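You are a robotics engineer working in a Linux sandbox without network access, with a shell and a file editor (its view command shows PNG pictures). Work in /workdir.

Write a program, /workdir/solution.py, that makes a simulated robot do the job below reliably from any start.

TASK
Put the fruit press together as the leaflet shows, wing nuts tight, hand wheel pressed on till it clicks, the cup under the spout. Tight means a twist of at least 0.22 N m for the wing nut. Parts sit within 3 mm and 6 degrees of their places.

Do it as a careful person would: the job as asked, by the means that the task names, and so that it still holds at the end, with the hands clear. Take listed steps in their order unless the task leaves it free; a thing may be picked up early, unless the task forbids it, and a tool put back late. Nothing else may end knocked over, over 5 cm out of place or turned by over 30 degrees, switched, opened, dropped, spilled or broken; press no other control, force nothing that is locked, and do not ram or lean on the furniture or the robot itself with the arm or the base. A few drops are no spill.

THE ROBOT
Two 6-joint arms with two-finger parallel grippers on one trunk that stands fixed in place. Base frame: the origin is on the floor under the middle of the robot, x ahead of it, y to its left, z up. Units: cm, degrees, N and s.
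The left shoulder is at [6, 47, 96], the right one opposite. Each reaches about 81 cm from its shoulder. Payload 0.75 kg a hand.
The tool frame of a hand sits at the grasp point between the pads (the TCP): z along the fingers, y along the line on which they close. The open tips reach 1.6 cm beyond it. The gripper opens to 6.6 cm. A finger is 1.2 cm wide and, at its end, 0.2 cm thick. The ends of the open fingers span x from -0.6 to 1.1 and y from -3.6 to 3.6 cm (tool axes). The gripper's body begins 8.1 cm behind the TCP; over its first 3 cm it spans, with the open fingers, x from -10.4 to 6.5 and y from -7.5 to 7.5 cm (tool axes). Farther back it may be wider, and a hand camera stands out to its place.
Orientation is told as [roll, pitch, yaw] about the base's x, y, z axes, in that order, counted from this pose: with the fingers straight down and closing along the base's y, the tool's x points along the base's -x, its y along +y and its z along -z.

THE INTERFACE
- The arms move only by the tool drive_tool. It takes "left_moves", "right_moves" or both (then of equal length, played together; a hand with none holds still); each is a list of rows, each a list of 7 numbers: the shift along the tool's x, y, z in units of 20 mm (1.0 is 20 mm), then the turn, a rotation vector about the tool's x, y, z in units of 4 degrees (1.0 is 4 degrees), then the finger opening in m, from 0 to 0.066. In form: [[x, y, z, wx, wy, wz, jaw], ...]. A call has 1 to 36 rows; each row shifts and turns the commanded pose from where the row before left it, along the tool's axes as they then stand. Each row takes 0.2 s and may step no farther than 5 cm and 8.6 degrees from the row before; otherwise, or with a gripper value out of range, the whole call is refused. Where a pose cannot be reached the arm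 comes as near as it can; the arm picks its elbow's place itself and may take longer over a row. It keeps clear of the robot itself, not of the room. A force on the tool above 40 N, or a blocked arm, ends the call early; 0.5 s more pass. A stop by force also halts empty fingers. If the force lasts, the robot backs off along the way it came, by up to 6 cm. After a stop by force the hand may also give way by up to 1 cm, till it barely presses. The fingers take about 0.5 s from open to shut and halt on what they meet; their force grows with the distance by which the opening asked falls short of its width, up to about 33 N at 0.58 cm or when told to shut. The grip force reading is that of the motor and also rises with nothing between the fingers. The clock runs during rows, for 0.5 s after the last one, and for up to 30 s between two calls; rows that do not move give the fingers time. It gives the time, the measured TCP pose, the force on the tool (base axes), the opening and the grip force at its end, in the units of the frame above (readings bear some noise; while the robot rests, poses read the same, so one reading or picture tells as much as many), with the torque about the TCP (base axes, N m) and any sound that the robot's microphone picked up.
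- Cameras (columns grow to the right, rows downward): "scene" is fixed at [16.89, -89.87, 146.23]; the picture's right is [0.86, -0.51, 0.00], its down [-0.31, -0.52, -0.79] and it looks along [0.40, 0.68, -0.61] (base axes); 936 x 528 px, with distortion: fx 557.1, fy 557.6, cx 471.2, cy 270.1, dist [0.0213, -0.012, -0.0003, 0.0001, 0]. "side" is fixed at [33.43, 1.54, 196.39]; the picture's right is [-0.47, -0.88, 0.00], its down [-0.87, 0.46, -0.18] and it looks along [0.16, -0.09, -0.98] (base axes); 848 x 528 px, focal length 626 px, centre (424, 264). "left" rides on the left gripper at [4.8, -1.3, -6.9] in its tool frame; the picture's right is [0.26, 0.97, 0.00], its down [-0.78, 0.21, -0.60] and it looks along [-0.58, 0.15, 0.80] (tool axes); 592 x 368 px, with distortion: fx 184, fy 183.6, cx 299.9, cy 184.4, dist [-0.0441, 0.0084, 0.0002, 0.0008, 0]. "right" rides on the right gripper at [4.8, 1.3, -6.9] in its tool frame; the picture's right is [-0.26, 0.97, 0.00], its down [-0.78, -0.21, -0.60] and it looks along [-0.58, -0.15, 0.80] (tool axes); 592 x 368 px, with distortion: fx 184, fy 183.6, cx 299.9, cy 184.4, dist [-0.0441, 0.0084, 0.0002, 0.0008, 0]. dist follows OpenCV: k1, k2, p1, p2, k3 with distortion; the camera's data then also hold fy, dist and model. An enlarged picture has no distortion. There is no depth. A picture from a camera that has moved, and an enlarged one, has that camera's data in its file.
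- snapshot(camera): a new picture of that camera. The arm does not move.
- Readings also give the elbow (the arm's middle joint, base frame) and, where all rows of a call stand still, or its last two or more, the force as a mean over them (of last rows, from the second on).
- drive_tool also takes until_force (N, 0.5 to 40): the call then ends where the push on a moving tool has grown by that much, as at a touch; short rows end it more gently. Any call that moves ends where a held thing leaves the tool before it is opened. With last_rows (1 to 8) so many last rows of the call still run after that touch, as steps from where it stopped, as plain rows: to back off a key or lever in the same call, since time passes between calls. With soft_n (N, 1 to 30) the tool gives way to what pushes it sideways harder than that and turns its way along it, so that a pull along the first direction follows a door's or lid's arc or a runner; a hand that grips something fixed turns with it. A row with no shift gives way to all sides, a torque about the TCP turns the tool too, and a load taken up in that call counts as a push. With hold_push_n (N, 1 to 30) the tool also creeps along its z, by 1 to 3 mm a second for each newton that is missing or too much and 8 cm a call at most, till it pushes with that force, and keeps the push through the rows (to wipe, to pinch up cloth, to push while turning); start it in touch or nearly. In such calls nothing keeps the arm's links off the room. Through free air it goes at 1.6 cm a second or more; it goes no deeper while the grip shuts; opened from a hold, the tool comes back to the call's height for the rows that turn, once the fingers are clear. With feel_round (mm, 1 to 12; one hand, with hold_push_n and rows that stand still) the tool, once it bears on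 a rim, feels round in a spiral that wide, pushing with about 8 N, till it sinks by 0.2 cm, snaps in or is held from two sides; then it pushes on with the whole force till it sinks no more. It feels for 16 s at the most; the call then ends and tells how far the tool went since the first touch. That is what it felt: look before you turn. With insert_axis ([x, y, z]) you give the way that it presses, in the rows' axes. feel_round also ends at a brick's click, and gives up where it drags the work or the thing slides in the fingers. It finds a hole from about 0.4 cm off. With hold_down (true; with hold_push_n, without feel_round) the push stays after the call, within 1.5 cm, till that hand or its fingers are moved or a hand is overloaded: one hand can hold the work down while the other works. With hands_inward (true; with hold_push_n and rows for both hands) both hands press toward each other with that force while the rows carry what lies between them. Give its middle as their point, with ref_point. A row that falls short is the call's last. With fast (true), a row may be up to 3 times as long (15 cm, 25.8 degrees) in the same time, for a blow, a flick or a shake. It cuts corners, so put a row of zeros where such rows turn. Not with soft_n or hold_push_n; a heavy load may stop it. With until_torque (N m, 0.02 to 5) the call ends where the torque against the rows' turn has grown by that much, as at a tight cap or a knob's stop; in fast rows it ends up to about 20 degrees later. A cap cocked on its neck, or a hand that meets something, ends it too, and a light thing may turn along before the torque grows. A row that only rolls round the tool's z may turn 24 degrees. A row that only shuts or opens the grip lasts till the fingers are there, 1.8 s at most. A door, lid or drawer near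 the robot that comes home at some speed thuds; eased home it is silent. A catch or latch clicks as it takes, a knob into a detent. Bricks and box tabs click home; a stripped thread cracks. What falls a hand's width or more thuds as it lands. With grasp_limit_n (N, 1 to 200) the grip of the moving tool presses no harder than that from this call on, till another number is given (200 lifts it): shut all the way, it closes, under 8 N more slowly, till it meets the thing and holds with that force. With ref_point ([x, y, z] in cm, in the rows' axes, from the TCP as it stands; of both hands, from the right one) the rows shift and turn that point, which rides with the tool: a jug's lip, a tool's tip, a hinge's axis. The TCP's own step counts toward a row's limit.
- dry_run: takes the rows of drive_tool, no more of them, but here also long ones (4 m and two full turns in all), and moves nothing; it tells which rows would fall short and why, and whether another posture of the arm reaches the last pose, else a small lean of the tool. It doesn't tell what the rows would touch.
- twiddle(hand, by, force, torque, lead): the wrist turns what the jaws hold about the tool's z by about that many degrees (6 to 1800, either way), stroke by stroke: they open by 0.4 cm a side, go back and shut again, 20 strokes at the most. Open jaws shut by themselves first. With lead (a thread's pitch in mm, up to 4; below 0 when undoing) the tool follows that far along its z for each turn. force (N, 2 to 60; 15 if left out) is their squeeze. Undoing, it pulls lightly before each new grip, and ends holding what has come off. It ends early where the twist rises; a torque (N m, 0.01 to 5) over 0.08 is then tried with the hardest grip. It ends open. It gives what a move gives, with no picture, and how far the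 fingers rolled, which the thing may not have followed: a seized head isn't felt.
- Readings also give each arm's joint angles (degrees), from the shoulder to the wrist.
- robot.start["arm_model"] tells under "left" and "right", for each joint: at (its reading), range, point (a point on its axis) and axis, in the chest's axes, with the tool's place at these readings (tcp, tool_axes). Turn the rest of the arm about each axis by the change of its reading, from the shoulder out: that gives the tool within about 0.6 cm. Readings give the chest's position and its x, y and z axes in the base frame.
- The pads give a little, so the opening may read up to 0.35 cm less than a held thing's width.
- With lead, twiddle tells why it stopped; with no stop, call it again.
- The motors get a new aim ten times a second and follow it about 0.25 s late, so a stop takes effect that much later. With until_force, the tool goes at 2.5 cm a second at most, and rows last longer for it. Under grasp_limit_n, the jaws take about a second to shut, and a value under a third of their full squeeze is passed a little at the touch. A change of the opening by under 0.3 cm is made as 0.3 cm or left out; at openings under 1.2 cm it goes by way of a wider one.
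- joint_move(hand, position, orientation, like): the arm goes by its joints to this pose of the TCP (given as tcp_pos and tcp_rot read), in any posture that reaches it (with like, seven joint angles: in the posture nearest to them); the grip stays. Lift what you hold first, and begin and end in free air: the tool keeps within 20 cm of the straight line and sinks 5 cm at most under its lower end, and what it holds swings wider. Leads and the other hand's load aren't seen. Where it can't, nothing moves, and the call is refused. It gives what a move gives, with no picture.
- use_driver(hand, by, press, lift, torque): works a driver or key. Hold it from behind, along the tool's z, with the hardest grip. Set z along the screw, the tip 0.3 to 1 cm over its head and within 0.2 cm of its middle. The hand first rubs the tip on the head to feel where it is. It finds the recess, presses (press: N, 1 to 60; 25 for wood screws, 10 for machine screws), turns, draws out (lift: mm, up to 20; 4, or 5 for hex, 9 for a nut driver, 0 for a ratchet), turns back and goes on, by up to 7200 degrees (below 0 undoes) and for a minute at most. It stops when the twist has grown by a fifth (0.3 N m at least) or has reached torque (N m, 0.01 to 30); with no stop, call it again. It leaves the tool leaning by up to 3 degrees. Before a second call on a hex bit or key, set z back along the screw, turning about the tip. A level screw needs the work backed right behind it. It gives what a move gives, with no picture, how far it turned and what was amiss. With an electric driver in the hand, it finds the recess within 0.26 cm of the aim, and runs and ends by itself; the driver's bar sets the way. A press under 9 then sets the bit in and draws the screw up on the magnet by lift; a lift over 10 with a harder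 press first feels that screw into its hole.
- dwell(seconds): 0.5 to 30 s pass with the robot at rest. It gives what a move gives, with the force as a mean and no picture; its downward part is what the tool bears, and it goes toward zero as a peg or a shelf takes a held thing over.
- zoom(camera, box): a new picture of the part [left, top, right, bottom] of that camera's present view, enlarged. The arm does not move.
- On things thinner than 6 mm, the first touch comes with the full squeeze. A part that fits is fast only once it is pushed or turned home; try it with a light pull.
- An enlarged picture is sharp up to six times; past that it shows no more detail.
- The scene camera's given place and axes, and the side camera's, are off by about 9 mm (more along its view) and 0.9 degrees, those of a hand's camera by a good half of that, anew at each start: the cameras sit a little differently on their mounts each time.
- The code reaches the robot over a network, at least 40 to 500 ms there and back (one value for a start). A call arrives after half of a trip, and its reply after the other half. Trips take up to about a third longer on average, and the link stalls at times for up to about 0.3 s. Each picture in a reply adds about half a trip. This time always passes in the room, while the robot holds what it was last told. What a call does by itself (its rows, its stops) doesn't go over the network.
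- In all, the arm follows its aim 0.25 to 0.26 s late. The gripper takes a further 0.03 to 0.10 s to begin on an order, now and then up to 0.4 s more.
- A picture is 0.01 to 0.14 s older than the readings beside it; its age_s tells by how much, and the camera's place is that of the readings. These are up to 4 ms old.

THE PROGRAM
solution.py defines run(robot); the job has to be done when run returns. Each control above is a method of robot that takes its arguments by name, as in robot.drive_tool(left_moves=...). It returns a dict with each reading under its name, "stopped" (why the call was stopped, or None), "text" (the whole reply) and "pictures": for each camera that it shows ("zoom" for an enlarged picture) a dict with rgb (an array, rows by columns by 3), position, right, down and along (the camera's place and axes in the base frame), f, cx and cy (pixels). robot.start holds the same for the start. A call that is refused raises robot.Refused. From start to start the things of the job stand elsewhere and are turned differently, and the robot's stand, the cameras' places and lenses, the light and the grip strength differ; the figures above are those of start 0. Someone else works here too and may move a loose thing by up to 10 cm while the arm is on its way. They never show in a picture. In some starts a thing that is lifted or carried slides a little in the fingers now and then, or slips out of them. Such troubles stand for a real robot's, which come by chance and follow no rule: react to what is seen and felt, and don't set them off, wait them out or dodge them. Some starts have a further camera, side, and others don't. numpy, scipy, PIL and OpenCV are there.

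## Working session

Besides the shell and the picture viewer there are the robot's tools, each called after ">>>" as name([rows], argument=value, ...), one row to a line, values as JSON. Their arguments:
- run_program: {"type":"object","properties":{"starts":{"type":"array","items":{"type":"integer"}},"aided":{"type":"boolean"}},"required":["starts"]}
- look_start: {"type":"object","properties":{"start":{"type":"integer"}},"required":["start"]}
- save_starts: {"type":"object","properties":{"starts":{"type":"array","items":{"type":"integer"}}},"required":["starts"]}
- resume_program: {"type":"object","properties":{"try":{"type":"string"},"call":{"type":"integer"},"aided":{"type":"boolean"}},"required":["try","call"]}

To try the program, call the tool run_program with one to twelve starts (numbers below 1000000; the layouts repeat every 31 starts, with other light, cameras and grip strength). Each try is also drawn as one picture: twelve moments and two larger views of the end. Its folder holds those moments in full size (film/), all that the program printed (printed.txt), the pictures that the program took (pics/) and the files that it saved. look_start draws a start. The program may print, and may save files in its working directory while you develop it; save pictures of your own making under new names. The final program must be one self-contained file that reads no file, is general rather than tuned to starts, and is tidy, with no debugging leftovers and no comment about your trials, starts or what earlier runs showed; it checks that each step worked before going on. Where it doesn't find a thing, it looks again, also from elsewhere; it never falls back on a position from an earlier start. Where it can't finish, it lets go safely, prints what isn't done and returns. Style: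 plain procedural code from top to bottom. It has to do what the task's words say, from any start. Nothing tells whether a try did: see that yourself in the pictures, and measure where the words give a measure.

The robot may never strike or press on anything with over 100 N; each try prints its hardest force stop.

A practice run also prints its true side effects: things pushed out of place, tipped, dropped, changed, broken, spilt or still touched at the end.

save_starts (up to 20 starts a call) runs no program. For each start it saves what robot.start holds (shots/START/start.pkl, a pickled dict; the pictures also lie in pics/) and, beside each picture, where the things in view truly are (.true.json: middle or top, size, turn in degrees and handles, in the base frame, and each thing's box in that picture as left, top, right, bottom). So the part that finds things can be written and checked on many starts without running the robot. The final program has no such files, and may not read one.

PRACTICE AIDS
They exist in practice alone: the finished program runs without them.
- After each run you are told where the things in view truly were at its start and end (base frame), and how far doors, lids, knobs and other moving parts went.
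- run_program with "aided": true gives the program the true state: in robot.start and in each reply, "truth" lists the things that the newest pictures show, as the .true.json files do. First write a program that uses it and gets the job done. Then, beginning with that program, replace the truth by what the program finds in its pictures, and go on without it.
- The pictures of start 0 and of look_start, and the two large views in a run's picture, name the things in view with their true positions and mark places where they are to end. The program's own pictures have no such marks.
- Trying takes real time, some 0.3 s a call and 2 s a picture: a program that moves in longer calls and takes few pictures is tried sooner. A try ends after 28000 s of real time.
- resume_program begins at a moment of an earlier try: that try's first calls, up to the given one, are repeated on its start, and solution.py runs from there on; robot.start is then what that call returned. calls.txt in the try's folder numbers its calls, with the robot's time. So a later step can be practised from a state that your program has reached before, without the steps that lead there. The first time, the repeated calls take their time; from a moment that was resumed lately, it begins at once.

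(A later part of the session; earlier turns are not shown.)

```bash
cd /workdir/dev; cat src/c_kinematics.py src/d_parts.py
```

```text
# ---------------------------------------------------------------- arm kinematics

UPPER_ARM, FOREARM, HAND, BEND = 30.585, 29.98, 19.96, 11.25
LOWEST = np.array([-172.0, -100, 28.0, -170, -100, -170])
HIGHEST = np.array([172.0, 66, 170, 170, 121, 170])
FINGERS_DOWN = np.diag([-1.0, 1, -1])


def links(arm, q):
    """Poses of the upper arm (at the shoulder), the forearm (at the elbow) and the tool."""
    swing = turns(2, q[..., 0])
    upper = swing @ turns(1, q[..., 1] + BEND)
    elbow = arm.shoulder + upper[..., 2] * UPPER_ARM
    fore = swing @ turns(1, q[..., 1] + q[..., 2]) @ turns(2, q[..., 3])
    tool = fore @ turns(1, q[..., 4]) @ turns(2, q[..., 5])
    tcp = elbow + fore[..., 2] * FOREARM + tool[..., 2] * HAND
    return pose(upper, arm.shoulder), pose(fore, elbow), pose(tool, tcp)


def forward(arm, q):
    return links(arm, q)[2]


def backward(arm, T, near):
    """The joint angles for tool poses T, with the wrist bent the way that lies nearest to the angles near."""
    w = T[..., :3, 3] - T[..., :3, 2] * HAND - arm.shoulder
    d = np.maximum(norm(w), 1.0)
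    swing = np.degrees(np.arctan2(w[..., 1], w[..., 0]))
    drop = np.degrees(np.arccos(w[..., 2] / d))
    a = np.degrees(np.arccos(np.clip((UPPER_ARM ** 2 + d * d - FOREARM ** 2) / (2 * UPPER_ARM * d), -1, 1)))
    b = np.degrees(np.arccos(np.clip((FOREARM ** 2 + d * d - UPPER_ARM ** 2) / (2 * FOREARM * d), -1, 1)))
    W = np.swapaxes(turns(2, swing) @ turns(1, drop + b), -1, -2) @ T[..., :3, :3]
    both = [np.stack([swing, drop - a - BEND, a + b + BEND,
                      np.degrees(np.arctan2(s * W[..., 1, 2], s * W[..., 0, 2])),
                      s * np.degrees(np.arccos(np.clip(W[..., 2, 2], -1, 1))),
                      np.degrees(np.arctan2(s * W[..., 2, 1], -s * W[..., 2, 0]))], -1) for s in (1, -1)]
    return np.where((norm(both[0] - near) <= norm(both[1] - near))[..., None], *both)


def allowed(q):
    return np.all((q >= LOWEST) & (q <= HIGHEST), -1)


def jacobian(arm, q):
    """How the tool is nudged by one degree of each joint."""
    upper, fore, tool = links(arm, q)
    wrist = tool[:3, 3] - tool[:3, 2] * HAND
    axes = np.array([Z, upper[:3, 1], upper[:3, 1], fore[:3, 2], fore[:3, 1], tool[:3, 2]])
    pivots = np.array([arm.shoulder, arm.shoulder, fore[:3, 3], wrist, wrist, wrist])
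    return np.hstack([np.radians(np.cross(axes, tool[:3, 3] - pivots)), axes]).T


def read_joints(arm, reply):
    """The motors' angles; the tool's reading has more digits and sharpens them."""
    q = np.array(reply[arm.name + '_joint angles'])[[0, 1, 3, 4, 5, 6]] * arm.mirror
    roll, pitch, yaw = reply[arm.name + '_tcp_rot']
    T = pose(turns(2, yaw) @ turns(1, pitch) @ turns(0, roll) @ FINGERS_DOWN, reply[arm.name + '_tcp_pos'])
    weight = np.array([6, 6, 6, 1, 1, 1])
    J = jacobian(arm, q) * weight[:, None]
    return q + np.linalg.solve(J.T @ J + np.eye(6), J.T @ (weight * gap(forward(arm, q), T)))


# ---------------------------------------------------------------- the press and its parts

TABLE = 74.0
TRAY_FLOOR, POCKET_TOP, POCKET_RADIUS = 5.53, 7.45, 5.525
POST_Y, POST_TOP, COLUMN_TOP = 9.8, 20.12, 11.79
PAD_X, PAD_TOP = -12.19, 0.23
STAVE_LENGTH, SLEEVE_LENGTH, BEAM_LOW, BEAM_TOP, PIN_FOOT, PIN_TOP = 9.0, 6.0, 2.21, 3.54, 9.3, 10.6
RACK_SLOTS = [at(5.2 * k, 0, 0.8) for k in range(-2, 3)]
SIDEWAYS = pose(turns(0, 90))


def base_solids():
    solids = [drum(8.48, 5.28, TRAY_FLOOR, marked=False), drum(8.48, 5.28, 6.79, bore=8.07), circle(8.07, TRAY_FLOOR),
              drum(3.48, 0, PAD_TOP, PAD_X), box(PAD_X + 3.3, 0, -0.87, 0.87, 0, PAD_TOP),
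              box(-11.16, -8.2, -1.05, 1.05, 5.28, TRAY_FLOOR)]
    for k in range(10):
        solids += [box(r, r + 0.29, -0.85, 0.85, TRAY_FLOOR, POCKET_TOP, at(yaw=18 + 36 * k)) for r in (4.61, 6.15)]
        solids += [prism([(5.4, -0.22), (6.28, -0.5), (6.28, 0.5), (5.4, 0.22)], TRAY_FLOOR, 7.4, at(yaw=36 * k))]
    for side in (1, -1):
        y = side * POST_Y
        solids += [drum(0.4, COLUMN_TOP, POST_TOP, 0, y), drum(1.29, 6.6, COLUMN_TOP, 0, y, r_top=1.09),
                   box(-1.3, 1.3, y - 1.3, y + 1.3, 0.6, 6.6), box(-4.29, 4.29, y - 1.56, y + 1.56, 0, 0.6),
                   box(-11.16, -8.2, side * 1.05, side * 1.48, 5.28, 6.66)]
    return solids


def part(name, solids, colour, spots, rests=(np.eye(4),), swing=180):
    """spots show the part's colour and the halo beside them does not; rests are its ways to lie."""
    m = model(*solids, name=name, colour=colour, spots=np.array(spots, float), rests=rests, swing=swing)
    halo = np.vstack([m.spots + apply(at(yaw=a), X * r) for r in (1, 1.7, 2.6, 3.5) for a in range(0, 360, 30)])
    halo = halo[np.abs(distance(m, halo) - 1.1) < 0.4]
    m.halo = halo[np.random.default_rng(0).permutation(len(halo))[:16]]
    return m


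def ring(r, z, n=8):
    return [(r * np.cos(a), r * np.sin(a), z) for a in (np.arange(n) + 0.5) * 2 * np.pi / n]


def rack_solids():
    return [box(-12.76, 12.76, -3.38, 3.38, 0, 0.75)] + [box(-12.76, 12.76, y, y + 0.84, 0.75, 2.53) for y in (0.63, -1.47)]


def stave_solid(place=np.eye(4)):
    return box(-1.35, 1.35, -0.47, 0.47, 0, STAVE_LENGTH, place)


WING = [(0.72, 0.05), (1.59, 0.85), (1.78, 2.07), (1.36, 2.16), (0.72, 1.02)]
BASE = part('base', base_solids(), 'green', ring(7.5, 6, 6) + [(0, 0, 5.5), (-10.5, 0, 6), (PAD_X - 2, 0, 0)] +
            [(x, side * POST_Y, z) for side in (1, -1) for x, z in ((-3, 0), (3, 0), (0, 10))], swing=30)
LEAFLET = part('leaflet', [prism([(0, 0.7), (18, 0), (15, 26.6)], -21, 21, SIDEWAYS, marked=False),
                           line((0, -21, 0.7), (0, 21, 0.7)), line((15, -21, 26.6), (15, 21, 26.6)),
                           line((0, -21, 0.7), (15, -21, 26.6)), line((0, 21, 0.7), (15, 21, 26.6))],
               'pale', [(15 * s, y, 0.7 + 26 * s) for s in (0.03, 0.3, 0.6) for y in (-20, -10, 0, 10, 20)], swing=45)
RACK = part('rack', rack_solids(), 'slate', [(x, y, 0.7) for x in (-11, -4, 4, 11) for y in (-2.4, 2.4)])
FULL_RACK = part('rack', rack_solids() + [stave_solid(slot) for slot in RACK_SLOTS], 'slate', RACK.spots)
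STAVE = part('stave', [stave_solid()], 'oak', [(0, 0, z) for z in (3, 4.5, 6, 7.5, 8.5)],
             (np.eye(4), at(0, 4.5, 0.5) @ SIDEWAYS, at(-4.5, 0, 1.4) @ pose(turns(1, 90))))
STRAINER = part('strainer', [drum(4.41, 0, 0.2), drum(0.79, 0.2, 3.0)], 'pale', ring(4, 0.2) + ring(2, 0.2, 4))
HOOP = part('hoop', [drum(6.6, 0, 1.5, bore=4.76)], 'pale', ring(5.7, 1.5, 12))
SLEEVE = part('sleeve', [drum(1.0, 0, SLEEVE_LENGTH, bore=0.44)], 'pale', ring(0.72, SLEEVE_LENGTH, 6),
              (np.eye(4), at(0, 3, 1) @ SIDEWAYS))
YOKE = part('yoke', [box(-11.37, 11.37, -1.29, 1.29, BEAM_LOW, BEAM_TOP), drum(1.59, 2.18, 4.15), drum(4.47, 0, 0.5),
                     drum(0.63, 0.5, 8.92), drum(0.9, 8.92, PIN_FOOT), drum(0.47, PIN_FOOT, PIN_TOP),
                     circle(0.46, BEAM_TOP, POST_Y), circle(0.46, BEAM_TOP, -POST_Y)],
            'red', [(x, 0, 3) for x in (-10.8, -8, -5.5, -3, 3, 5.5, 8, 10.8)])
NUT = part('nut', [drum(0.79, 0, 1.06, bore=0.42)] + [prism(WING, -0.21, 0.21, at(yaw=a) @ SIDEWAYS) for a in (0, 180)],
           'brass', [(x, 0, z) for x, z in ((-1.4, 1.5), (-1, 0.8), (0, 0.5), (1, 0.8), (1.4, 1.5))],
           (at(0, 0.9, 0.79) @ SIDEWAYS, np.eye(4), at(z=2.16) @ pose(turns(0, 180))))
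WHEEL = part('wheel', [drum(4.43, 0.52, 1.2, bore=3.69), drum(1.28, 0, 2.72)] +
             [box(1.2, 3.7, -0.33, 0.33, 0.7, 1.1, at(yaw=90 * k)) for k in range(4)],
             'red', ring(4.06, 0.86, 12) + [(0, 0, 2)])
CUP = part('cup', [drum(2.59, 0, 3.8, bore=2.4), drum(2.5, 0, 0.2, marked=False)], 'enamel', ring(1.2, 3, 6),
           (np.eye(4), at(0, 1.9, 2.59) @ SIDEWAYS))

# ---------------------------------------------------------------- the robot's own shape


def finger(side, opening):
    def section(x0, x1, y0, y1, z):
        return [(x, side * (opening / 2 + y), z) for x, y in ((x0, y0), (x1, y0), (x1, y1), (x0, y1))]

    tip, knee = section(-0.11, 0.85, -0.03, 0.18, 1.59), section(-1.98, 2.0, 0.47, 2.32, -3.8)
    root, foot = section(-2.6, 3.0, 0.5, 2.9, -4.9), section(-2.0, 2.5, 0.5, 3.0, -7.8)
    return [loft(tip, knee, marked=False), loft(knee, root, marked=False), loft(root, foot, marked=False),
            line(tip[0], tip[1]), line(tip[0], knee[0]), line(tip[2], knee[2])]


@lru_cache(maxsize=None)
def fingers(opening):
    return model(*finger(1, opening), *finger(-1, opening))


PALM = model(*[box(*size, marked=False) for size in (
    (-2, 2, -7.7, 7.7, -10.4, -7.8), (-3.7, 3.6, -3, 3, -10.6, -8.1), (-2.7, 2.7, -2.9, 2.9, -22, -10.5))])
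MOUNT = model(box(-12.2, -6, -2.3, 2.3, -14.8, -9.6, marked=False), box(-6, -3, -2, 2, -14.5, -11.5, marked=False))
LENS = model(box(3, 6.6, -2.5, 2.5, -9.6, -7.2, marked=False))
FORE = model(drum(3.5, 0, FOREARM + 1, marked=False), drum(5.5, -2, 15, marked=False))
UPPER = model(drum(5.5, 0, UPPER_ARM + 2, marked=False))
TRUNK = model(box(-20, 19, -62, 62, 60, 84, marked=False), box(-8, 8, -6, 6, 84, 170, marked=False))
TABLE_TOP = model(box(-25, 47, -68, 68, -5, 0, marked=False))
WALL = model(box(-70, 60, 69, 80, -10, 80, marked=False))
```

```bash
cd /workdir/dev; cat src/e_state.py src/f_vision.py
```

```text
# ---------------------------------------------------------------- what is known of the room
# One Kalman filter holds the errors of the cameras' mounts, of the arms' readings and of every thing's pose.

world = Record()
JOINT_ERROR = [0.7, 0.7, 0.7, 2.0, 2.0, 2.0]
JOINT_SLACK = np.array([0.06, 0.08, 0.08, 0.25, 0.25, 0.25])
STANDING = [1.5, 1.5, 0.02, 0.1, 0.1, 8.0]


def reserve(sigma):
    slot = slice(len(world.x), len(world.x) + len(sigma))
    world.x = np.r_[world.x, np.zeros(len(sigma))]
    world.P = np.pad(world.P, (0, len(sigma)))
    world.P[slot, slot] = np.diag(np.square(sigma))
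    return slot


def new_thing(kind, T, sigma, hand=None):
    thing = Record(kind=kind, slot=reserve(np.zeros(6)), seated=False)
    reseat(thing, T, sigma, hand)
    return thing


def reseat(thing, T, sigma, hand=None):
    """Start the thing's estimate afresh; T and sigma are in the room's axes, or in the tool's of a hand."""
    thing.T, thing.hand = T, hand
    world.x[thing.slot] = world.P[thing.slot] = world.P[:, thing.slot] = 0
    world.P[thing.slot, thing.slot] = np.diag(np.square(sigma))


def true_joints(arm, stance=None):
    return (stance[arm.name][0] if stance else arm.q) + world.x[arm.error] + world.x[arm.slack]


def tool_pose(arm, stance=None):
    return shifted(forward(arm, true_joints(arm, stance)), world.x[arm.stand])


def own_pose(thing):
    return nudged(thing.T, world.x[thing.slot])


def place(thing, stance=None):
    return tool_pose(thing.hand, stance) @ own_pose(thing) if thing.hand else own_pose(thing)


def sway(thing, centre, stance=None):
    """How a point fixed to the thing is nudged by each number of the filter."""
    J = np.zeros((6, len(world.x)))
    own, carrier = np.eye(6), np.eye(4)
    if thing.hand:
        arm, carrier = thing.hand, tool_pose(thing.hand, stance)
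        J[:, arm.error] = J[:, arm.slack] = about(jacobian(arm, true_joints(arm, stance)), centre - carrier[:3, 3])
        J[:3, arm.stand] = np.eye(3)
        own = np.kron(np.eye(2), carrier[:3, :3])
    J[:, thing.slot] = about(own, centre - apply(carrier, own_pose(thing)[:3, 3]))
    return J


def about(nudges, lever):
    return np.vstack([nudges[:3] + np.radians(np.cross(nudges[3:].T, lever)).T, nudges[3:]])


def loosen(arm, travel):
    """The play in the joints is known less well the farther they have moved."""
    kept = np.exp(-(travel + 0.2 * travel.max()) / 25)
    world.x[arm.slack] *= kept
    world.P[arm.slack] *= kept[:, None]
    world.P[:, arm.slack] *= kept
    world.P[arm.slack, arm.slack] += np.diag(JOINT_SLACK ** 2 * (1 - kept ** 2))


def arm_shapes(arm, q, opening):
    upper, fore, tool = [shifted(T, world.x[arm.stand]) for T in links(arm, q)]
    return [(fingers(round(opening, 1)), tool), (PALM, tool), (MOUNT, tool), (LENS, tool), (FORE, fore), (UPPER, upper)]


def shapes_of(things, stance=None):
    return [(thing.kind, place(thing, stance)) for thing in things]


def camera_pose(picture):
    axes = np.array([picture['right'], picture['down'], picture['along']]).T
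    return pose(Rotation.from_matrix(axes).as_matrix(), picture['position'])


def set_up(robot):
    start = robot.start
    world.robot, world.x, world.P = robot, np.zeros(0), np.zeros((0, 0))
    world.arms, world.cameras, world.things, world.random = [], [], [], np.random.default_rng(0)
    for name, side in (('right', 1), ('left', -1)):
        shoulder = np.add(start['chest position'], start['arm_model'][name]['point'][1])
        arm = Record(name=name, mirror=np.array([side, 1, 1, side, 1, side]), shoulder=shoulder, held=None,
                     error=reserve(JOINT_ERROR), slack=reserve(JOINT_SLACK), stand=reserve([0.25, 0.25, 0.25]))
        arm.q, arm.opening = read_joints(arm, start), start[name + '_finger_gap']
        arm.fingers = new_thing(None, np.eye(4), [0.03, 0.03, 0.03, 0.1, 0.1, 0.1], arm)
        world.arms.append(arm)
    for name, picture in start['pictures'].items():
        arm = next((arm for arm in world.arms if arm.name == name), None)
        if arm:
            mount = inverse(forward(arm, arm.q)) @ camera_pose(picture)
            camera = arm.camera = new_thing(None, mount, [0.35, 0.35, 0.35, 0.4, 0.4, 0.4], arm)
        else:
            camera = new_thing(None, camera_pose(picture), [0.8, 0.8, 0.8, 0.7, 0.7, 0.7])
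        camera.name, camera.lens, camera.tint = name, lens_of(picture), np.zeros(2)
        world.cameras.append(camera)


def lens_of(picture):
    return Record(f=np.array([picture['f'], picture.get('fy', picture['f'])]), size=np.array(picture['rgb'].shape[1::-1]),
                  centre=np.array([picture['cx'], picture['cy']]) - 0.5, dist=picture.get('dist'))


# ---------------------------------------------------------------- fitting models to pictures

def present_stance():
    return {arm.name: (arm.q, arm.opening) for arm in world.arms}


def make_view(camera, picture):
    """The picture as brightness and two colour contrasts, with the robot's stance when it was taken."""
    mix = np.array([[1 / 3, 1 / 3, 1 / 3], [1.5, -1.5, 0], [0, 1, -1]], np.float32)
    image = cv2.GaussianBlur(cv2.transform(np.log(picture['rgb'].astype(np.float32) + 16), mix), (0, 0), 0.8)
    return Record(camera=camera, lens=lens_of(picture), image=image, stance=present_stance(), maps={})


def project(lens, points):
    """Pixels of points in the camera's frame."""
    xy = points[..., :2] / np.maximum(points[..., 2:], 0.3)
    if lens.dist is not None:
        k1, k2, p1, p2, _ = lens.dist
        x, y = xy[..., 0], xy[..., 1]
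        r2 = np.minimum(x * x + y * y, 9)
        g = 1 + k1 * r2 + k2 * r2 * r2
        xy = np.stack([x * g + 2 * p1 * x * y + p2 * (r2 + 2 * x * x), y * g + p1 * (r2 + 2 * y * y) + 2 * p2 * x * y], -1)
    return xy * lens.f + lens.centre


def in_picture(lens, points):
    uv = project(lens, points)
    return np.all((uv > 3) & (uv < lens.size - 4), -1) & (points[..., 2] > 1)


def sample(image, uv):
    uv = uv.astype(np.float32)
    return cv2.remap(image, uv[..., 0], uv[..., 1], cv2.INTER_LINEAR)


def screens(camera, stance, but=None):
    """All that may stand in the camera's line of sight."""
    shapes = shapes_of([thing for thing in world.things if thing is not but], stance)
    for arm in world.arms:
        own = arm_shapes(arm, true_joints(arm, stance), stance[arm.name][1])
        shapes += own[but is arm.fingers:1 if camera.hand is arm else None]
    return shapes


def visible_marks(thing, camera, lens, stance, most=350):
    """Points and directions, in the room, of the thing's marks that the camera sees."""
    kind = thing.kind or fingers(round(stance[thing.hand.name][1], 2))
    T, C = place(thing, stance), place(camera, stance)
    eye = apply(inverse(T), C[:3, 3])
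    points = seen_from(kind.marks, eye)
    k = np.nonzero(in_picture(lens, apply(inverse(C) @ T, points)))[0][:3 * most]
    k = k[~blocks(kind, eye, points[k])]
    k = k[~hidden_by(screens(camera, stance, thing), C[:3, 3], apply(T, points[k]))][:most]
    return apply(T, points[k]), kind.marks[k, 3:6] @ T[:3, :3].T


def grain(view, level):
    """Edge strength times twice the edge's direction, smoothed to that level of a pyramid."""
    if ('grain', level) not in view.maps:
        if level:
            field = cv2.pyrDown(grain(view, level - 1)) * 1.6
        else:
            gx, gy = cv2.Sobel(view.image, cv2.CV_32F, 1, 0) / 4, cv2.Sobel(view.image, cv2.CV_32F, 0, 1) / 4
            xx, xy, yy = (gx * gx).sum(2), (gx * gy).sum(2), (gy * gy).sum(2)
            field = np.dstack([yy - xx, -2 * xy]) / (xx + yy + 0.02)[..., None]
        view.maps['grain', level] = field
    return view.maps['grain', level]


def grain_match(view, level, uv, along):
    field = sample(grain(view, level), uv / 2 ** level)
    x, y = along[..., 0], along[..., 1]
    return field[..., 0] * (x * x - y * y) + field[..., 1] * 2 * x * y


def lock_on(view, uv, along, G, S, spread):
    """The likeliest nudge within the covariance S that lays the marks on edges; G takes nudges to pixels."""
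    values, vectors = np.linalg.eigh(S)
    root = vectors * np.sqrt(np.maximum(values, 0))
    pixels = (G[:120] @ root).reshape(-1, 6)
    kept, width = np.zeros((1, 6)), 1.3
    while width * spread > 0.8:
        tries = kept[world.random.integers(len(kept), size=1200)] + width * world.random.normal(size=(1200, 6))
        tries[:len(kept)] = kept
        level = int(np.clip(np.log2(width * spread / 2.5), 0, 4))
        moved = uv[:120] + (tries @ pixels.T).reshape(len(tries), -1, 2)
        score = grain_match(view, level, moved, along[:120]).mean(1) - 0.004 * np.sum(tries ** 2, 1)
        kept, width = tries[np.argsort(-score)[:20]], width * 0.5
    return root @ kept[0]


def nearest_edges(view, uv, along, reach):
    """How far across each mark the best edge within reach lies, and how clear that edge is."""
    step = max(1.0, reach / 8)
    s = np.arange(-np.ceil(reach / step) - 2, np.ceil(reach / step) + 3) * step
    across = uv[:, None] + s[:, None] * np.c_[-along[:, 1], along[:, 0]][:, None]
    profile = sum(sample(view.image, across + k * along[:, None]) for k in (-1.5, 0, 1.5)) / 3
    slope = norm(profile[:, 2:] - profile[:, :-2])
    inner = slope[:, 1:-1]
    peaks = (inner >= slope[:, :-2]) & (inner > slope[:, 2:]) & (inner > 0.05)
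    merit = np.where(peaks, np.sqrt(inner) * np.exp(-(s[2:-2] / reach) ** 2), 0)
    i, j = np.arange(len(uv)), merit.argmax(1)
    a, b, c = slope[i, j], slope[i, j + 1], slope[i, j + 2]
    return s[j + 2] + step * 0.5 * (a - c) / np.minimum(a - 2 * b + c, -1e-6), peaks[i, j] * np.minimum(b / 0.2, 1)


def measure(thing, view):
    """Fit the thing's model to the view. The result is the nudge of the thing against the camera."""
    points, directions = visible_marks(thing, view.camera, view.lens, view.stance)
    if len(points) < 15:
        return None
    centre, into = points.mean(0), inverse(place(view.camera, view.stance))
    J = sway(thing, centre, view.stance) - sway(view.camera, centre, view.stance)
    S = J @ world.P @ J.T + 1e-8 * np.eye(6)
    scale = view.lens.f[0] / np.median(apply(into, points)[:, 2])
    noise = np.hypot(0.45, 0.015 * scale)

    def linearise(nudge):
        R = rot(nudge[3:])
        levers = (points - centre) @ R.T
        local = apply(into, centre + nudge[:3] + levers)
        uv = project(view.lens, local)
        G = np.stack([project(view.lens, local + 0.01 * axis) - uv for axis in into[:3, :3].T], -1) / 0.01
        along = unit(np.einsum('nij,nj->ni', G, directions @ R.T))
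        return uv, along, np.concatenate([G, np.radians(np.cross(levers[:, None], G))], -1)

    uv, along, G = linearise(np.zeros(6))
    spread = np.sqrt(np.einsum('nij,jk,nik->', G, S, G) / len(G) / 2)
    nudge = lock_on(view, uv, along, G, S, spread)
    for reach in np.array([8, 6, 5, 4, 4]) * noise:
        uv, along, G = linearise(nudge)
        offset, clear = nearest_edges(view, uv, along, reach)
        A = G[:, 1] * along[:, :1] - G[:, 0] * along[:, 1:]
        weight = clear / (1 + (3 * offset / reach) ** 2) ** 2
        weight *= min(0.3, 25 / max(weight.sum(), 1)) / noise ** 2
        H = A.T @ (A * weight[:, None])
        gain = np.linalg.inv(np.eye(6) + H @ S)
        pull = gain @ (A.T @ (weight * (offset + A @ nudge)))
        nudge = S @ pull
    agrees = (clear > 0) & (np.abs(offset) < 2 * noise)
    return Record(J=J, pull=pull, firmness=gain @ H, nudge=nudge, surprise=np.sqrt(nudge @ pull), count=len(points),
                  quality=np.mean(agrees * np.clip(2 * grain_match(view, 0, uv[None], along)[0] + 0.5, 0, 1)))


def believe(fit):
    PJ = world.P @ fit.J.T
    world.x = world.x + PJ @ fit.pull
    world.P = world.P - PJ @ fit.firmness @ PJ.T
    world.P = (world.P + world.P.T) / 2
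```

```bash
cd /workdir/dev; cat src/g_search.py src/h_plan.py
```

```text
# ---------------------------------------------------------------- finding things on the table

TABLE_COLOUR = [5.0, 0.28, 0.33]
COLOURS = {'green': ([-1.1, -0.9, -0.15], [0.6, 0.3, 0.2]), 'slate': ([-1.0, -0.5, -0.5], [0.4, 0.15, 0.15]),
           'red': ([-0.3, 1.0, -0.25], [0.5, 0.4, 0.2]), 'brass': ([-0.4, 0.0, 0.7], [0.6, 0.2, 0.3]),
           'oak': ([-0.6, 0.3, 0.36], [0.4, 0.15, 0.25]), 'pale': ([0.35, -0.27, -0.32], [0.4, 0.1, 0.1]),
           'enamel': ([-0.2, -0.25, -0.3], [0.6, 0.1, 0.12])}
WORK_AREA = np.array([[22.0, -70.0], [92.0, 72.0]])
CELL = 6


def open_sight(view, height):
    """Where, on a coarse grid of the picture, the camera sees down to that height, and the points it sees there."""
    C, lens = place(view.camera, view.stance), view.lens
    uv = np.stack(np.meshgrid(*[np.arange(0, n, CELL, dtype=float) for n in lens.size]), -1)
    xy = (uv - lens.centre) / lens.f
    for _ in range(3):
        xy += (uv - project(lens, np.dstack([xy, np.ones(xy.shape[:2])]))) / lens.f
    rays = np.dstack([xy, np.ones(xy.shape[:2])]) @ C[:3, :3].T
    points = C[:3, 3] + rays * (height - C[2, 3]) / np.minimum(rays[..., 2:], -1e-3)
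    sight = np.all((points[..., :2] > WORK_AREA[0] - 10) & (points[..., :2] < WORK_AREA[1] + 10), -1)
    sight[sight] = ~hidden_by(screens(view.camera, view.stance), C[:3, 3], points[sight])
    return sight, points


def likeness(view, colour, level):
    """How near each pixel comes to the colour, which is told against that of the table."""
    if 'table' not in view.maps:
        sight, points = open_sight(view, TABLE)
        sight &= (np.abs(points[..., 0] - 58) < 20) & (np.abs(points[..., 1]) < 55)
        view.maps['table'] = np.median(view.image[::CELL, ::CELL][sight], 0) if sight.sum() > 150 else TABLE_COLOUR
    if (colour, level) not in view.maps:
        mean, spread = np.array(COLOURS[colour], np.float32)
        view.maps[colour, level] = cv2.pyrDown(likeness(view, colour, level - 1)) if level else np.exp(
            -0.5 * np.sum(((view.image - np.float32(view.maps['table']) - mean) / spread) ** 2, -1))
    return view.maps[colour, level]


def evidence(kind, tries, views, sights, blur, marks):
    """How well the kind's colour and edges show at each of the poses tried, over all views that see it."""
    total, weight = np.zeros(len(tries)), np.full(len(tries), 0.6)
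    for view, sight in zip(views, sights):
        T = inverse(place(view.camera, view.stance)) @ tries
        k = np.nonzero(sample(cv2.dilate(sight, np.ones((9, 9))), project(view.lens, T[None, :, :3, 3]) / CELL)[0])[0]
        if not len(k):
            continue
        R, t = np.swapaxes(T[k, :3, :3], 1, 2), T[k, None, :3, 3]
        level = int(np.clip(np.log2(blur * view.lens.f[0] / max(np.median(t[..., 2]), 5)), 0, 4))
        uv, halo = project(view.lens, kind.spots @ R + t), project(view.lens, kind.halo @ R + t)
        seen, like = sample(sight, uv / CELL), likeness(view, kind.colour, level)
        score = np.mean(seen * (sample(like, uv / 2 ** level) - sample(like, halo / 2 ** level).mean(1, keepdims=True)), 1)
        if marks:
            points = seen_from(kind.marks[:marks], -np.einsum('kij,kj->ki', R, t[:, 0])) @ R + t
            uv = project(view.lens, points)
            along = unit(project(view.lens, points + 0.05 * kind.marks[:marks, 3:6] @ R) - uv)
            score += 2 * seen.mean(1) * grain_match(view, level, uv, along).mean(1)
        total[k] += score
        weight[k] += seen.mean(1)
    for thing in world.things:
        if thing.kind is kind:
            total[distance(kind, apply(inverse(place(thing)), tries[:, :3, :3] @ kind.middle + tries[:, :3, 3])) < 0.9] = 0
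    return total / weight


def laid(kind, states):
    """Poses on the table for rows of x, y, yaw and the number of the way to lie."""
    places = pose(turns(2, states[:, 2]), np.c_[states[:, :2], np.full(len(states), TABLE)])
    return places @ np.array(kind.rests)[states[:, 3].astype(int)]


def search(kind, views, area=WORK_AREA, ways=1):
    """The likeliest poses of the kind within the area, best first, each with its score."""
    height = TABLE + max(apply(kind.rests[0], kind.spots)[:, 2].mean() - 1, 0.1)
    sights = [open_sight(view, height)[0].astype(np.float32) for view in views]
    n = int(np.clip(np.prod(area[1] - area[0]) * 2, 4000, 20000))
    states = np.c_[world.random.uniform(*area, (n, 2)), world.random.uniform(-kind.swing, kind.swing, n), world.random.integers(ways, size=n)]
    scores = evidence(kind, laid(kind, states), views, sights, 0.7, 0)
    for keep, blur, turn in ((40, 1.0, 1), (24, 0.7, 0.4), (16, 0.5, 0.15), (10, 0.3, 0.08), (6, 0.15, 0.04), (6, 0.1, 0.02)):
        states = np.repeat(states[peaks(states, scores, keep)], 50, 0)
        change = world.random.normal(size=(len(states), 3)) * [blur, blur, turn * kind.swing * min(4 / kind.radius, 1) ** 0.5]
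        change *= world.random.uniform(0, 1.3, (len(states), 1))
        change[::50] = 0
        states[:, :3] += change
        scores = evidence(kind, laid(kind, states), views, sights, blur, 100 if kind.radius < 10 else 250)
    best = peaks(states, scores, 3)
    return list(zip(laid(kind, states[best]), scores[best]))


def peaks(states, scores, count):
    scores, best = scores.copy(), []
    while len(best) < count and scores.max() > -np.inf:
        best.append(scores.argmax())
        scores[(norm(states[:, :2] - states[best[-1], :2]) < 1.5) & (states[:, 3] == states[best[-1], 3])] = -np.inf
    return best


# ---------------------------------------------------------------- choosing grips and ways

PARK = np.array([0.0, -40, 110, 0, 70, 0])
NEUTRAL = np.array([0.0, 0, 90, 0, 0, 0])
PAD_X_OFFSET = 0.38
TIGHT = 0.12


def grips(point, width, tilts, azimuth=0.0, depth=0.8, cost=0.0, spare=1.4, floor=-9.0):
    """Tool poses in a part's frame that close along its y (turned by azimuth), with the camera below or above."""
    found = []
    for tilt in tilts:
        for side in (0, 180):
            R = turns(2, azimuth) @ turns(1, 180 - tilt) @ turns(2, side)
            T = pose(R, point - R @ [PAD_X_OFFSET, 0, depth])
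            T[2, 3] += max(floor - apply(T, [(-0.11, 0, 1.6), (0.85, 0, 1.6)])[:, 2].min(), 0)
            found.append(Record(T=T, width=width, opening=min(width + spare, 6.6), cost=cost + abs(tilt) / 45))
    return found


TILTS = (0, 12, 24, 33, 42, 50, 58, 66, 74, 82, 90)
ROUND = [at(yaw=a) for a in range(0, 360, 12)]
HALVES = [at(), at(yaw=180)]
STRAINER.alike, STRAINER.grips = ROUND, grips([0, 0, 2.25], 1.58, TILTS[:9], depth=0.9, spare=2)
HOOP.alike, HOOP.grips = ROUND, grips([0, 5.68, 0.7], 1.84, range(-56, 57, 8), depth=1.05, floor=0.35)
WHEEL.alike, WHEEL.grips = ROUND, grips([0, 0, 2.1], 2.56, TILTS, depth=1.0, spare=2)
CUP.alike, CUP.grips = ROUND, grips([0, 0, 2.2], 5.18, TILTS[2:9], depth=0.9)
SLEEVE.alike = ROUND + [at(z=SLEEVE_LENGTH) @ pose(turns(0, 180)) @ T for T in ROUND]
SLEEVE.grips = grips([0, 0, 4.8], 2.0, TILTS, depth=0.7, spare=2)
YOKE.alike = HALVES
YOKE.grips = [g for a in range(0, 180, 15) for g in grips([0, 0, 7.8], 1.26, TILTS[4:], a, 0.7, spare=2.4) +
              grips([0, 0, 10.0], 0.94, TILTS[-2:], a, 0.9, 2, 2.4)]
STAVE.alike = HALVES + [at(z=STAVE_LENGTH) @ pose(turns(0, 180)) @ T for T in HALVES]
STAVE.grips = (grips([0, 0, 7.8], 1.0, TILTS, depth=0.6) + grips([-0.8, 0, 8.3], 1.0, TILTS[1:], depth=1.0, cost=1) +
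               grips([0, 0, 8.0], 2.8, TILTS, 90, 0.9, 0.5, 1.0) + grips([0, 0, 8.5], 2.8, TILTS[2:], 90, 1.2, 1.2, 0.9))
NUT.alike = HALVES
NUT.grips = grips([0, 0, 1.5], 3.4, TILTS[2:], 90, 1.15, spare=1.6)


def spot(places, path, costs=0.0):
    """Where a part stands or is to stand: equally good poses, and the shifts that lead out of there."""
    places = np.array(places)
    return Record(places=places, path=np.array(path, float), costs=costs + np.zeros(len(places)), known={})


def resting_spot(kind, T):
    return spot([T @ S for S in kind.alike], [Z * 1.2, Z * 3.2])


def room():
    T = at(*place(world.base)[:2, 3], TABLE)
    return [(TABLE_TOP, T), (WALL, T), (TRUNK, np.eye(4))]


def strain(arm, q):
    """How awkward postures are; infinite for those that the arm can't take."""
    q = q - world.x[arm.error]
    cost = (np.maximum(42 - q[..., 2], 0) / 8 + np.maximum(28 - np.abs(q[..., 4]), 0) / 8 + (q[..., 3] / 100) ** 2 +
            (q[..., 5] / 130) ** 2 + np.maximum(q[..., 4] - 105, 0) / 8)
    return np.where(allowed(q) & (np.abs(q[..., 4]) > 5), cost, np.inf)


def joints_for(arm, T, near=NEUTRAL):
    return backward(arm, shifted(T, -world.x[arm.stand]), near)


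def tool_at(arm, q):
    return shifted(forward(arm, q), world.x[arm.stand])


def room_left(arm, q, opening, others):
    """The clearance of the fingers, or that of the rest of the arm less what it needs on top."""
    shapes = arm_shapes(arm, q, opening)
    if abs(q[4]) > 70 and clearance(shapes[2:3], scenery(shapes[4:5]), 1.0) < 0.5:
        return -1.0
    least = clearance(shapes[1:5], others, 1.5) - 0.5
    return clearance(shapes[:1], others, least) if least > 0 else least


def stance_at(thing, where, arm, grip):
    """The best posture in which the arm has that grip on the thing at the spot and can get away, or None."""
    key = arm.name, id(grip)
    if key not in where.known:
        around = shapes_of([t for t in world.things if t is not thing and not t.hand]) + room()
        others, best = scenery(around), None
        tools, Q, costs = reaches(where, arm, grip)
        for k in np.argsort(costs)[:16]:
            if costs[k] >= (best.cost - 0.3 if best else np.inf):
                break
            least = room_left(arm, Q[k], grip.opening, others)
            for shift in where.path:
                if least > TIGHT:
                    least = min(least, room_left(arm, joints_for(arm, shifted(tools[k], shift), Q[k]), grip.width, others))
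            if least <= TIGHT:
                continue
            everything = scenery(around + [(thing.kind, where.places[k])])
            for way in (-tools[k][:3, 2], unit(Z - tools[k][:3, 2]), Z):
                back = joints_for(arm, shifted(tools[k], np.outer([0, 1.5, 3, 4.5], way)), Q[k])
                tight = least if allowed(back - world.x[arm.error]).all() and np.abs(back - Q[k]).max() < 35 else 0
                for q in back:
                    if tight > TIGHT:
                        tight = min(tight, room_left(arm, q, grip.opening, everything) + 0.1)
                cost = costs[k] + 3 * (1 - tight) ** 2
                if tight > TIGHT and (not best or cost < best.cost - 0.2):
                    best = Record(cost=cost, q=Q[k], index=k, way=way * 4.5, spot=where)
                if tight > min(least - 0.1, 0.5):
                    break
        where.known[key] = best
    return where.known[key]


def reaches(where, arm, grip):
    """Tool poses, postures and their costs for each of the spot's poses."""
    key = 'reach', arm.name, id(grip)
    if key not in where.known:
        tools = where.places @ grip.T
        Q = joints_for(arm, tools)
        costs = where.costs + strain(arm, Q)
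        if costs.min() < np.inf:
            out = joints_for(arm, shifted(tools, where.path[-1]), Q)
            costs[~allowed(out - world.x[arm.error]) | (np.abs(out - Q).max(1) > 60)] = np.inf
        where.known[key] = tools, Q, costs
    return where.known[key]


def best_move(thing, source, target, arms=None, limit=np.inf):
    """The arm and grip that best take the thing from one spot to the other, or None."""
    bounds = [(grip.cost + reaches(source, arm, grip)[2].min() + reaches(target, arm, grip)[2].min(), arm, grip)
              for arm in arms or world.arms for grip in thing.kind.grips]
    best = None
    for bound, arm, grip in sorted(bounds, key=lambda b: b[0]):
        if bound >= (best.cost - 0.5 if best else limit):
            break
        put = stance_at(thing, target, arm, grip)
        take = put and stance_at(thing, source, arm, grip)
        if take and (not best or grip.cost + take.cost + put.cost < best.cost):
            best = Record(cost=grip.cost + take.cost + put.cost, thing=thing, arm=arm, grip=grip, take=take, put=put)
    return best


def free_spots(thing):
    """Empty places on the table within reach of both arms, the handiest first."""
    kind, press = thing.kind, place(world.base)[:3, 3]
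    others = scenery(shapes_of([t for t in world.things if t is not thing and not t.hand]))
    grid = np.array([(x, y, TABLE) for x in np.arange(press[0] - 22, press[0] + 16, 1.5) for y in np.arange(-24, 25, 1.5)])
    far = np.max([norm(grid - arm.shoulder) for arm in world.arms], 0)
    rest = kind.rests[0]
    turned = [0] if len(kind.alike) >= len(ROUND) else range(0, 360 if kind is NUT else 180, 30)
    found = []
    for p in grid[np.argsort(far)[:np.sum(far < 76)]]:
        for yaw in turned:
            T = at(*p, yaw) @ rest
            if any(norm(p - U[:3, 3]) < 4 and abs(wrap(yaw - a)) < 20 for U, a in found):
                continue
            if clearance([(kind, T)], others, 1.1) > 1:
                found.append((T, yaw))
                yield resting_spot(kind, T)


def plan_moves(thing, target):
    """One move that takes the thing to the target, or two by way of a free place on the table."""
    source = resting_spot(thing.kind, place(thing))
    direct = best_move(thing, source, target)
    best, cost = ([direct], direct.cost) if direct else ([], np.inf)
    if cost > 11:
        for tried, stop in enumerate(free_spots(thing)):
            second = best_move(thing, stop, target, limit=cost - 5)
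            first = second and best_move(thing, source, stop, limit=cost - 4 - second.cost)
            if first and first.cost + second.cost + 4 < cost:
                best, cost = [first, second], first.cost + second.cost + 4
            if tried > (8 if best else 80):
                break
    return best


def moving_shapes(arm, q):
    shapes = arm_shapes(arm, q, arm.opening)
    return shapes[:5] + ([(arm.held.kind, tool_at(arm, q) @ own_pose(arm.held))] if arm.held else [])


def hindrances(arm):
    other = world.arms[arm is world.arms[0]]
    return scenery(shapes_of([t for t in world.things if t is not arm.held]) + room() +
                   arm_shapes(other, true_joints(other), other.opening))


def raised(arm, q, height):
    """The posture with the tool at least that high, drawn in as far as the arm's length calls for."""
    T = tool_at(arm, q)
    T[2, 3] = max(T[2, 3], height)
    wrist = T[:3, 3] - T[:3, 2] * HAND - arm.shoulder
    excess = norm(wrist[:2]) - np.sqrt(max(59.0 ** 2 - wrist[2] ** 2, 100))
    T[:2, 3] -= unit(wrist[:2]) * max(excess, 0)
    return joints_for(arm, T, q)


def route(arm, goal):
    """Postures that lead to the goal clear of everything, or None."""
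    start, others = true_joints(arm), hindrances(arm)
    ends = [(tool_at(arm, q)[:3, 3], clearance(moving_shapes(arm, q), others, 2.0)) for q in (start, goal)]

    def passable(a, b):
        steps = 2 + int(np.abs(b - a) @ [1.2, 1.2, 0.9, 0.4, 0.5, 0.2] / 2.5)
        for q in np.linspace(a, b, steps + 1)[1:][world.random.permutation(steps)]:
            tcp = tool_at(arm, q)[:3, 3]
            need = min([2.0] + [0.7 * least + 0.12 * norm(tcp - p) for p, least in ends])
            if not allowed(q - world.x[arm.error]) or clearance(moving_shapes(arm, q), others, 2.0) < need:
                return False
        return True

    ways = [[]] + [[raised(arm, start, z), raised(arm, goal, z)] for z in (88, 94, 100, 106, 112, 118)]
    for via in [PARK] + list((start + goal) / 2 + world.random.normal(size=(12, 6)) * 20 + [0, -25, 15, 0, 0, 0]):
        ways += [[raised(arm, start, z), via, raised(arm, goal, z)] for z in (0, 100, 112)]
    for way in ways:
        stops = [start] + way + [goal]
        if all(passable(a, b) for a, b in zip(stops, stops[1:])):
            return [b for a, b in zip(stops, stops[1:]) if np.abs(b - a).max() > 0.01]
    return None


# ---------------------------------------------------------------- where the parts belong

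def seats(kind, x, y, z, yaw=0.0):
    turned = ROUND if len(kind.alike) >= len(ROUND) or kind is NUT else HALVES
    return [place(world.base) @ at(x, y, z, yaw) @ S for S in turned]


def pocket_spot(k):
    a = 18 + 36 * k
    x, y = POCKET_RADIUS * np.cos(np.radians(a)), POCKET_RADIUS * np.sin(np.radians(a))
    return spot([T for up in (0.1, 0.8, 1.45) for T in seats(STAVE, x, y, TRAY_FLOOR + up, a + 90)],
                [Z * 1.2, Z * 2.4], np.repeat([0, 1.2, 3], 2))
```

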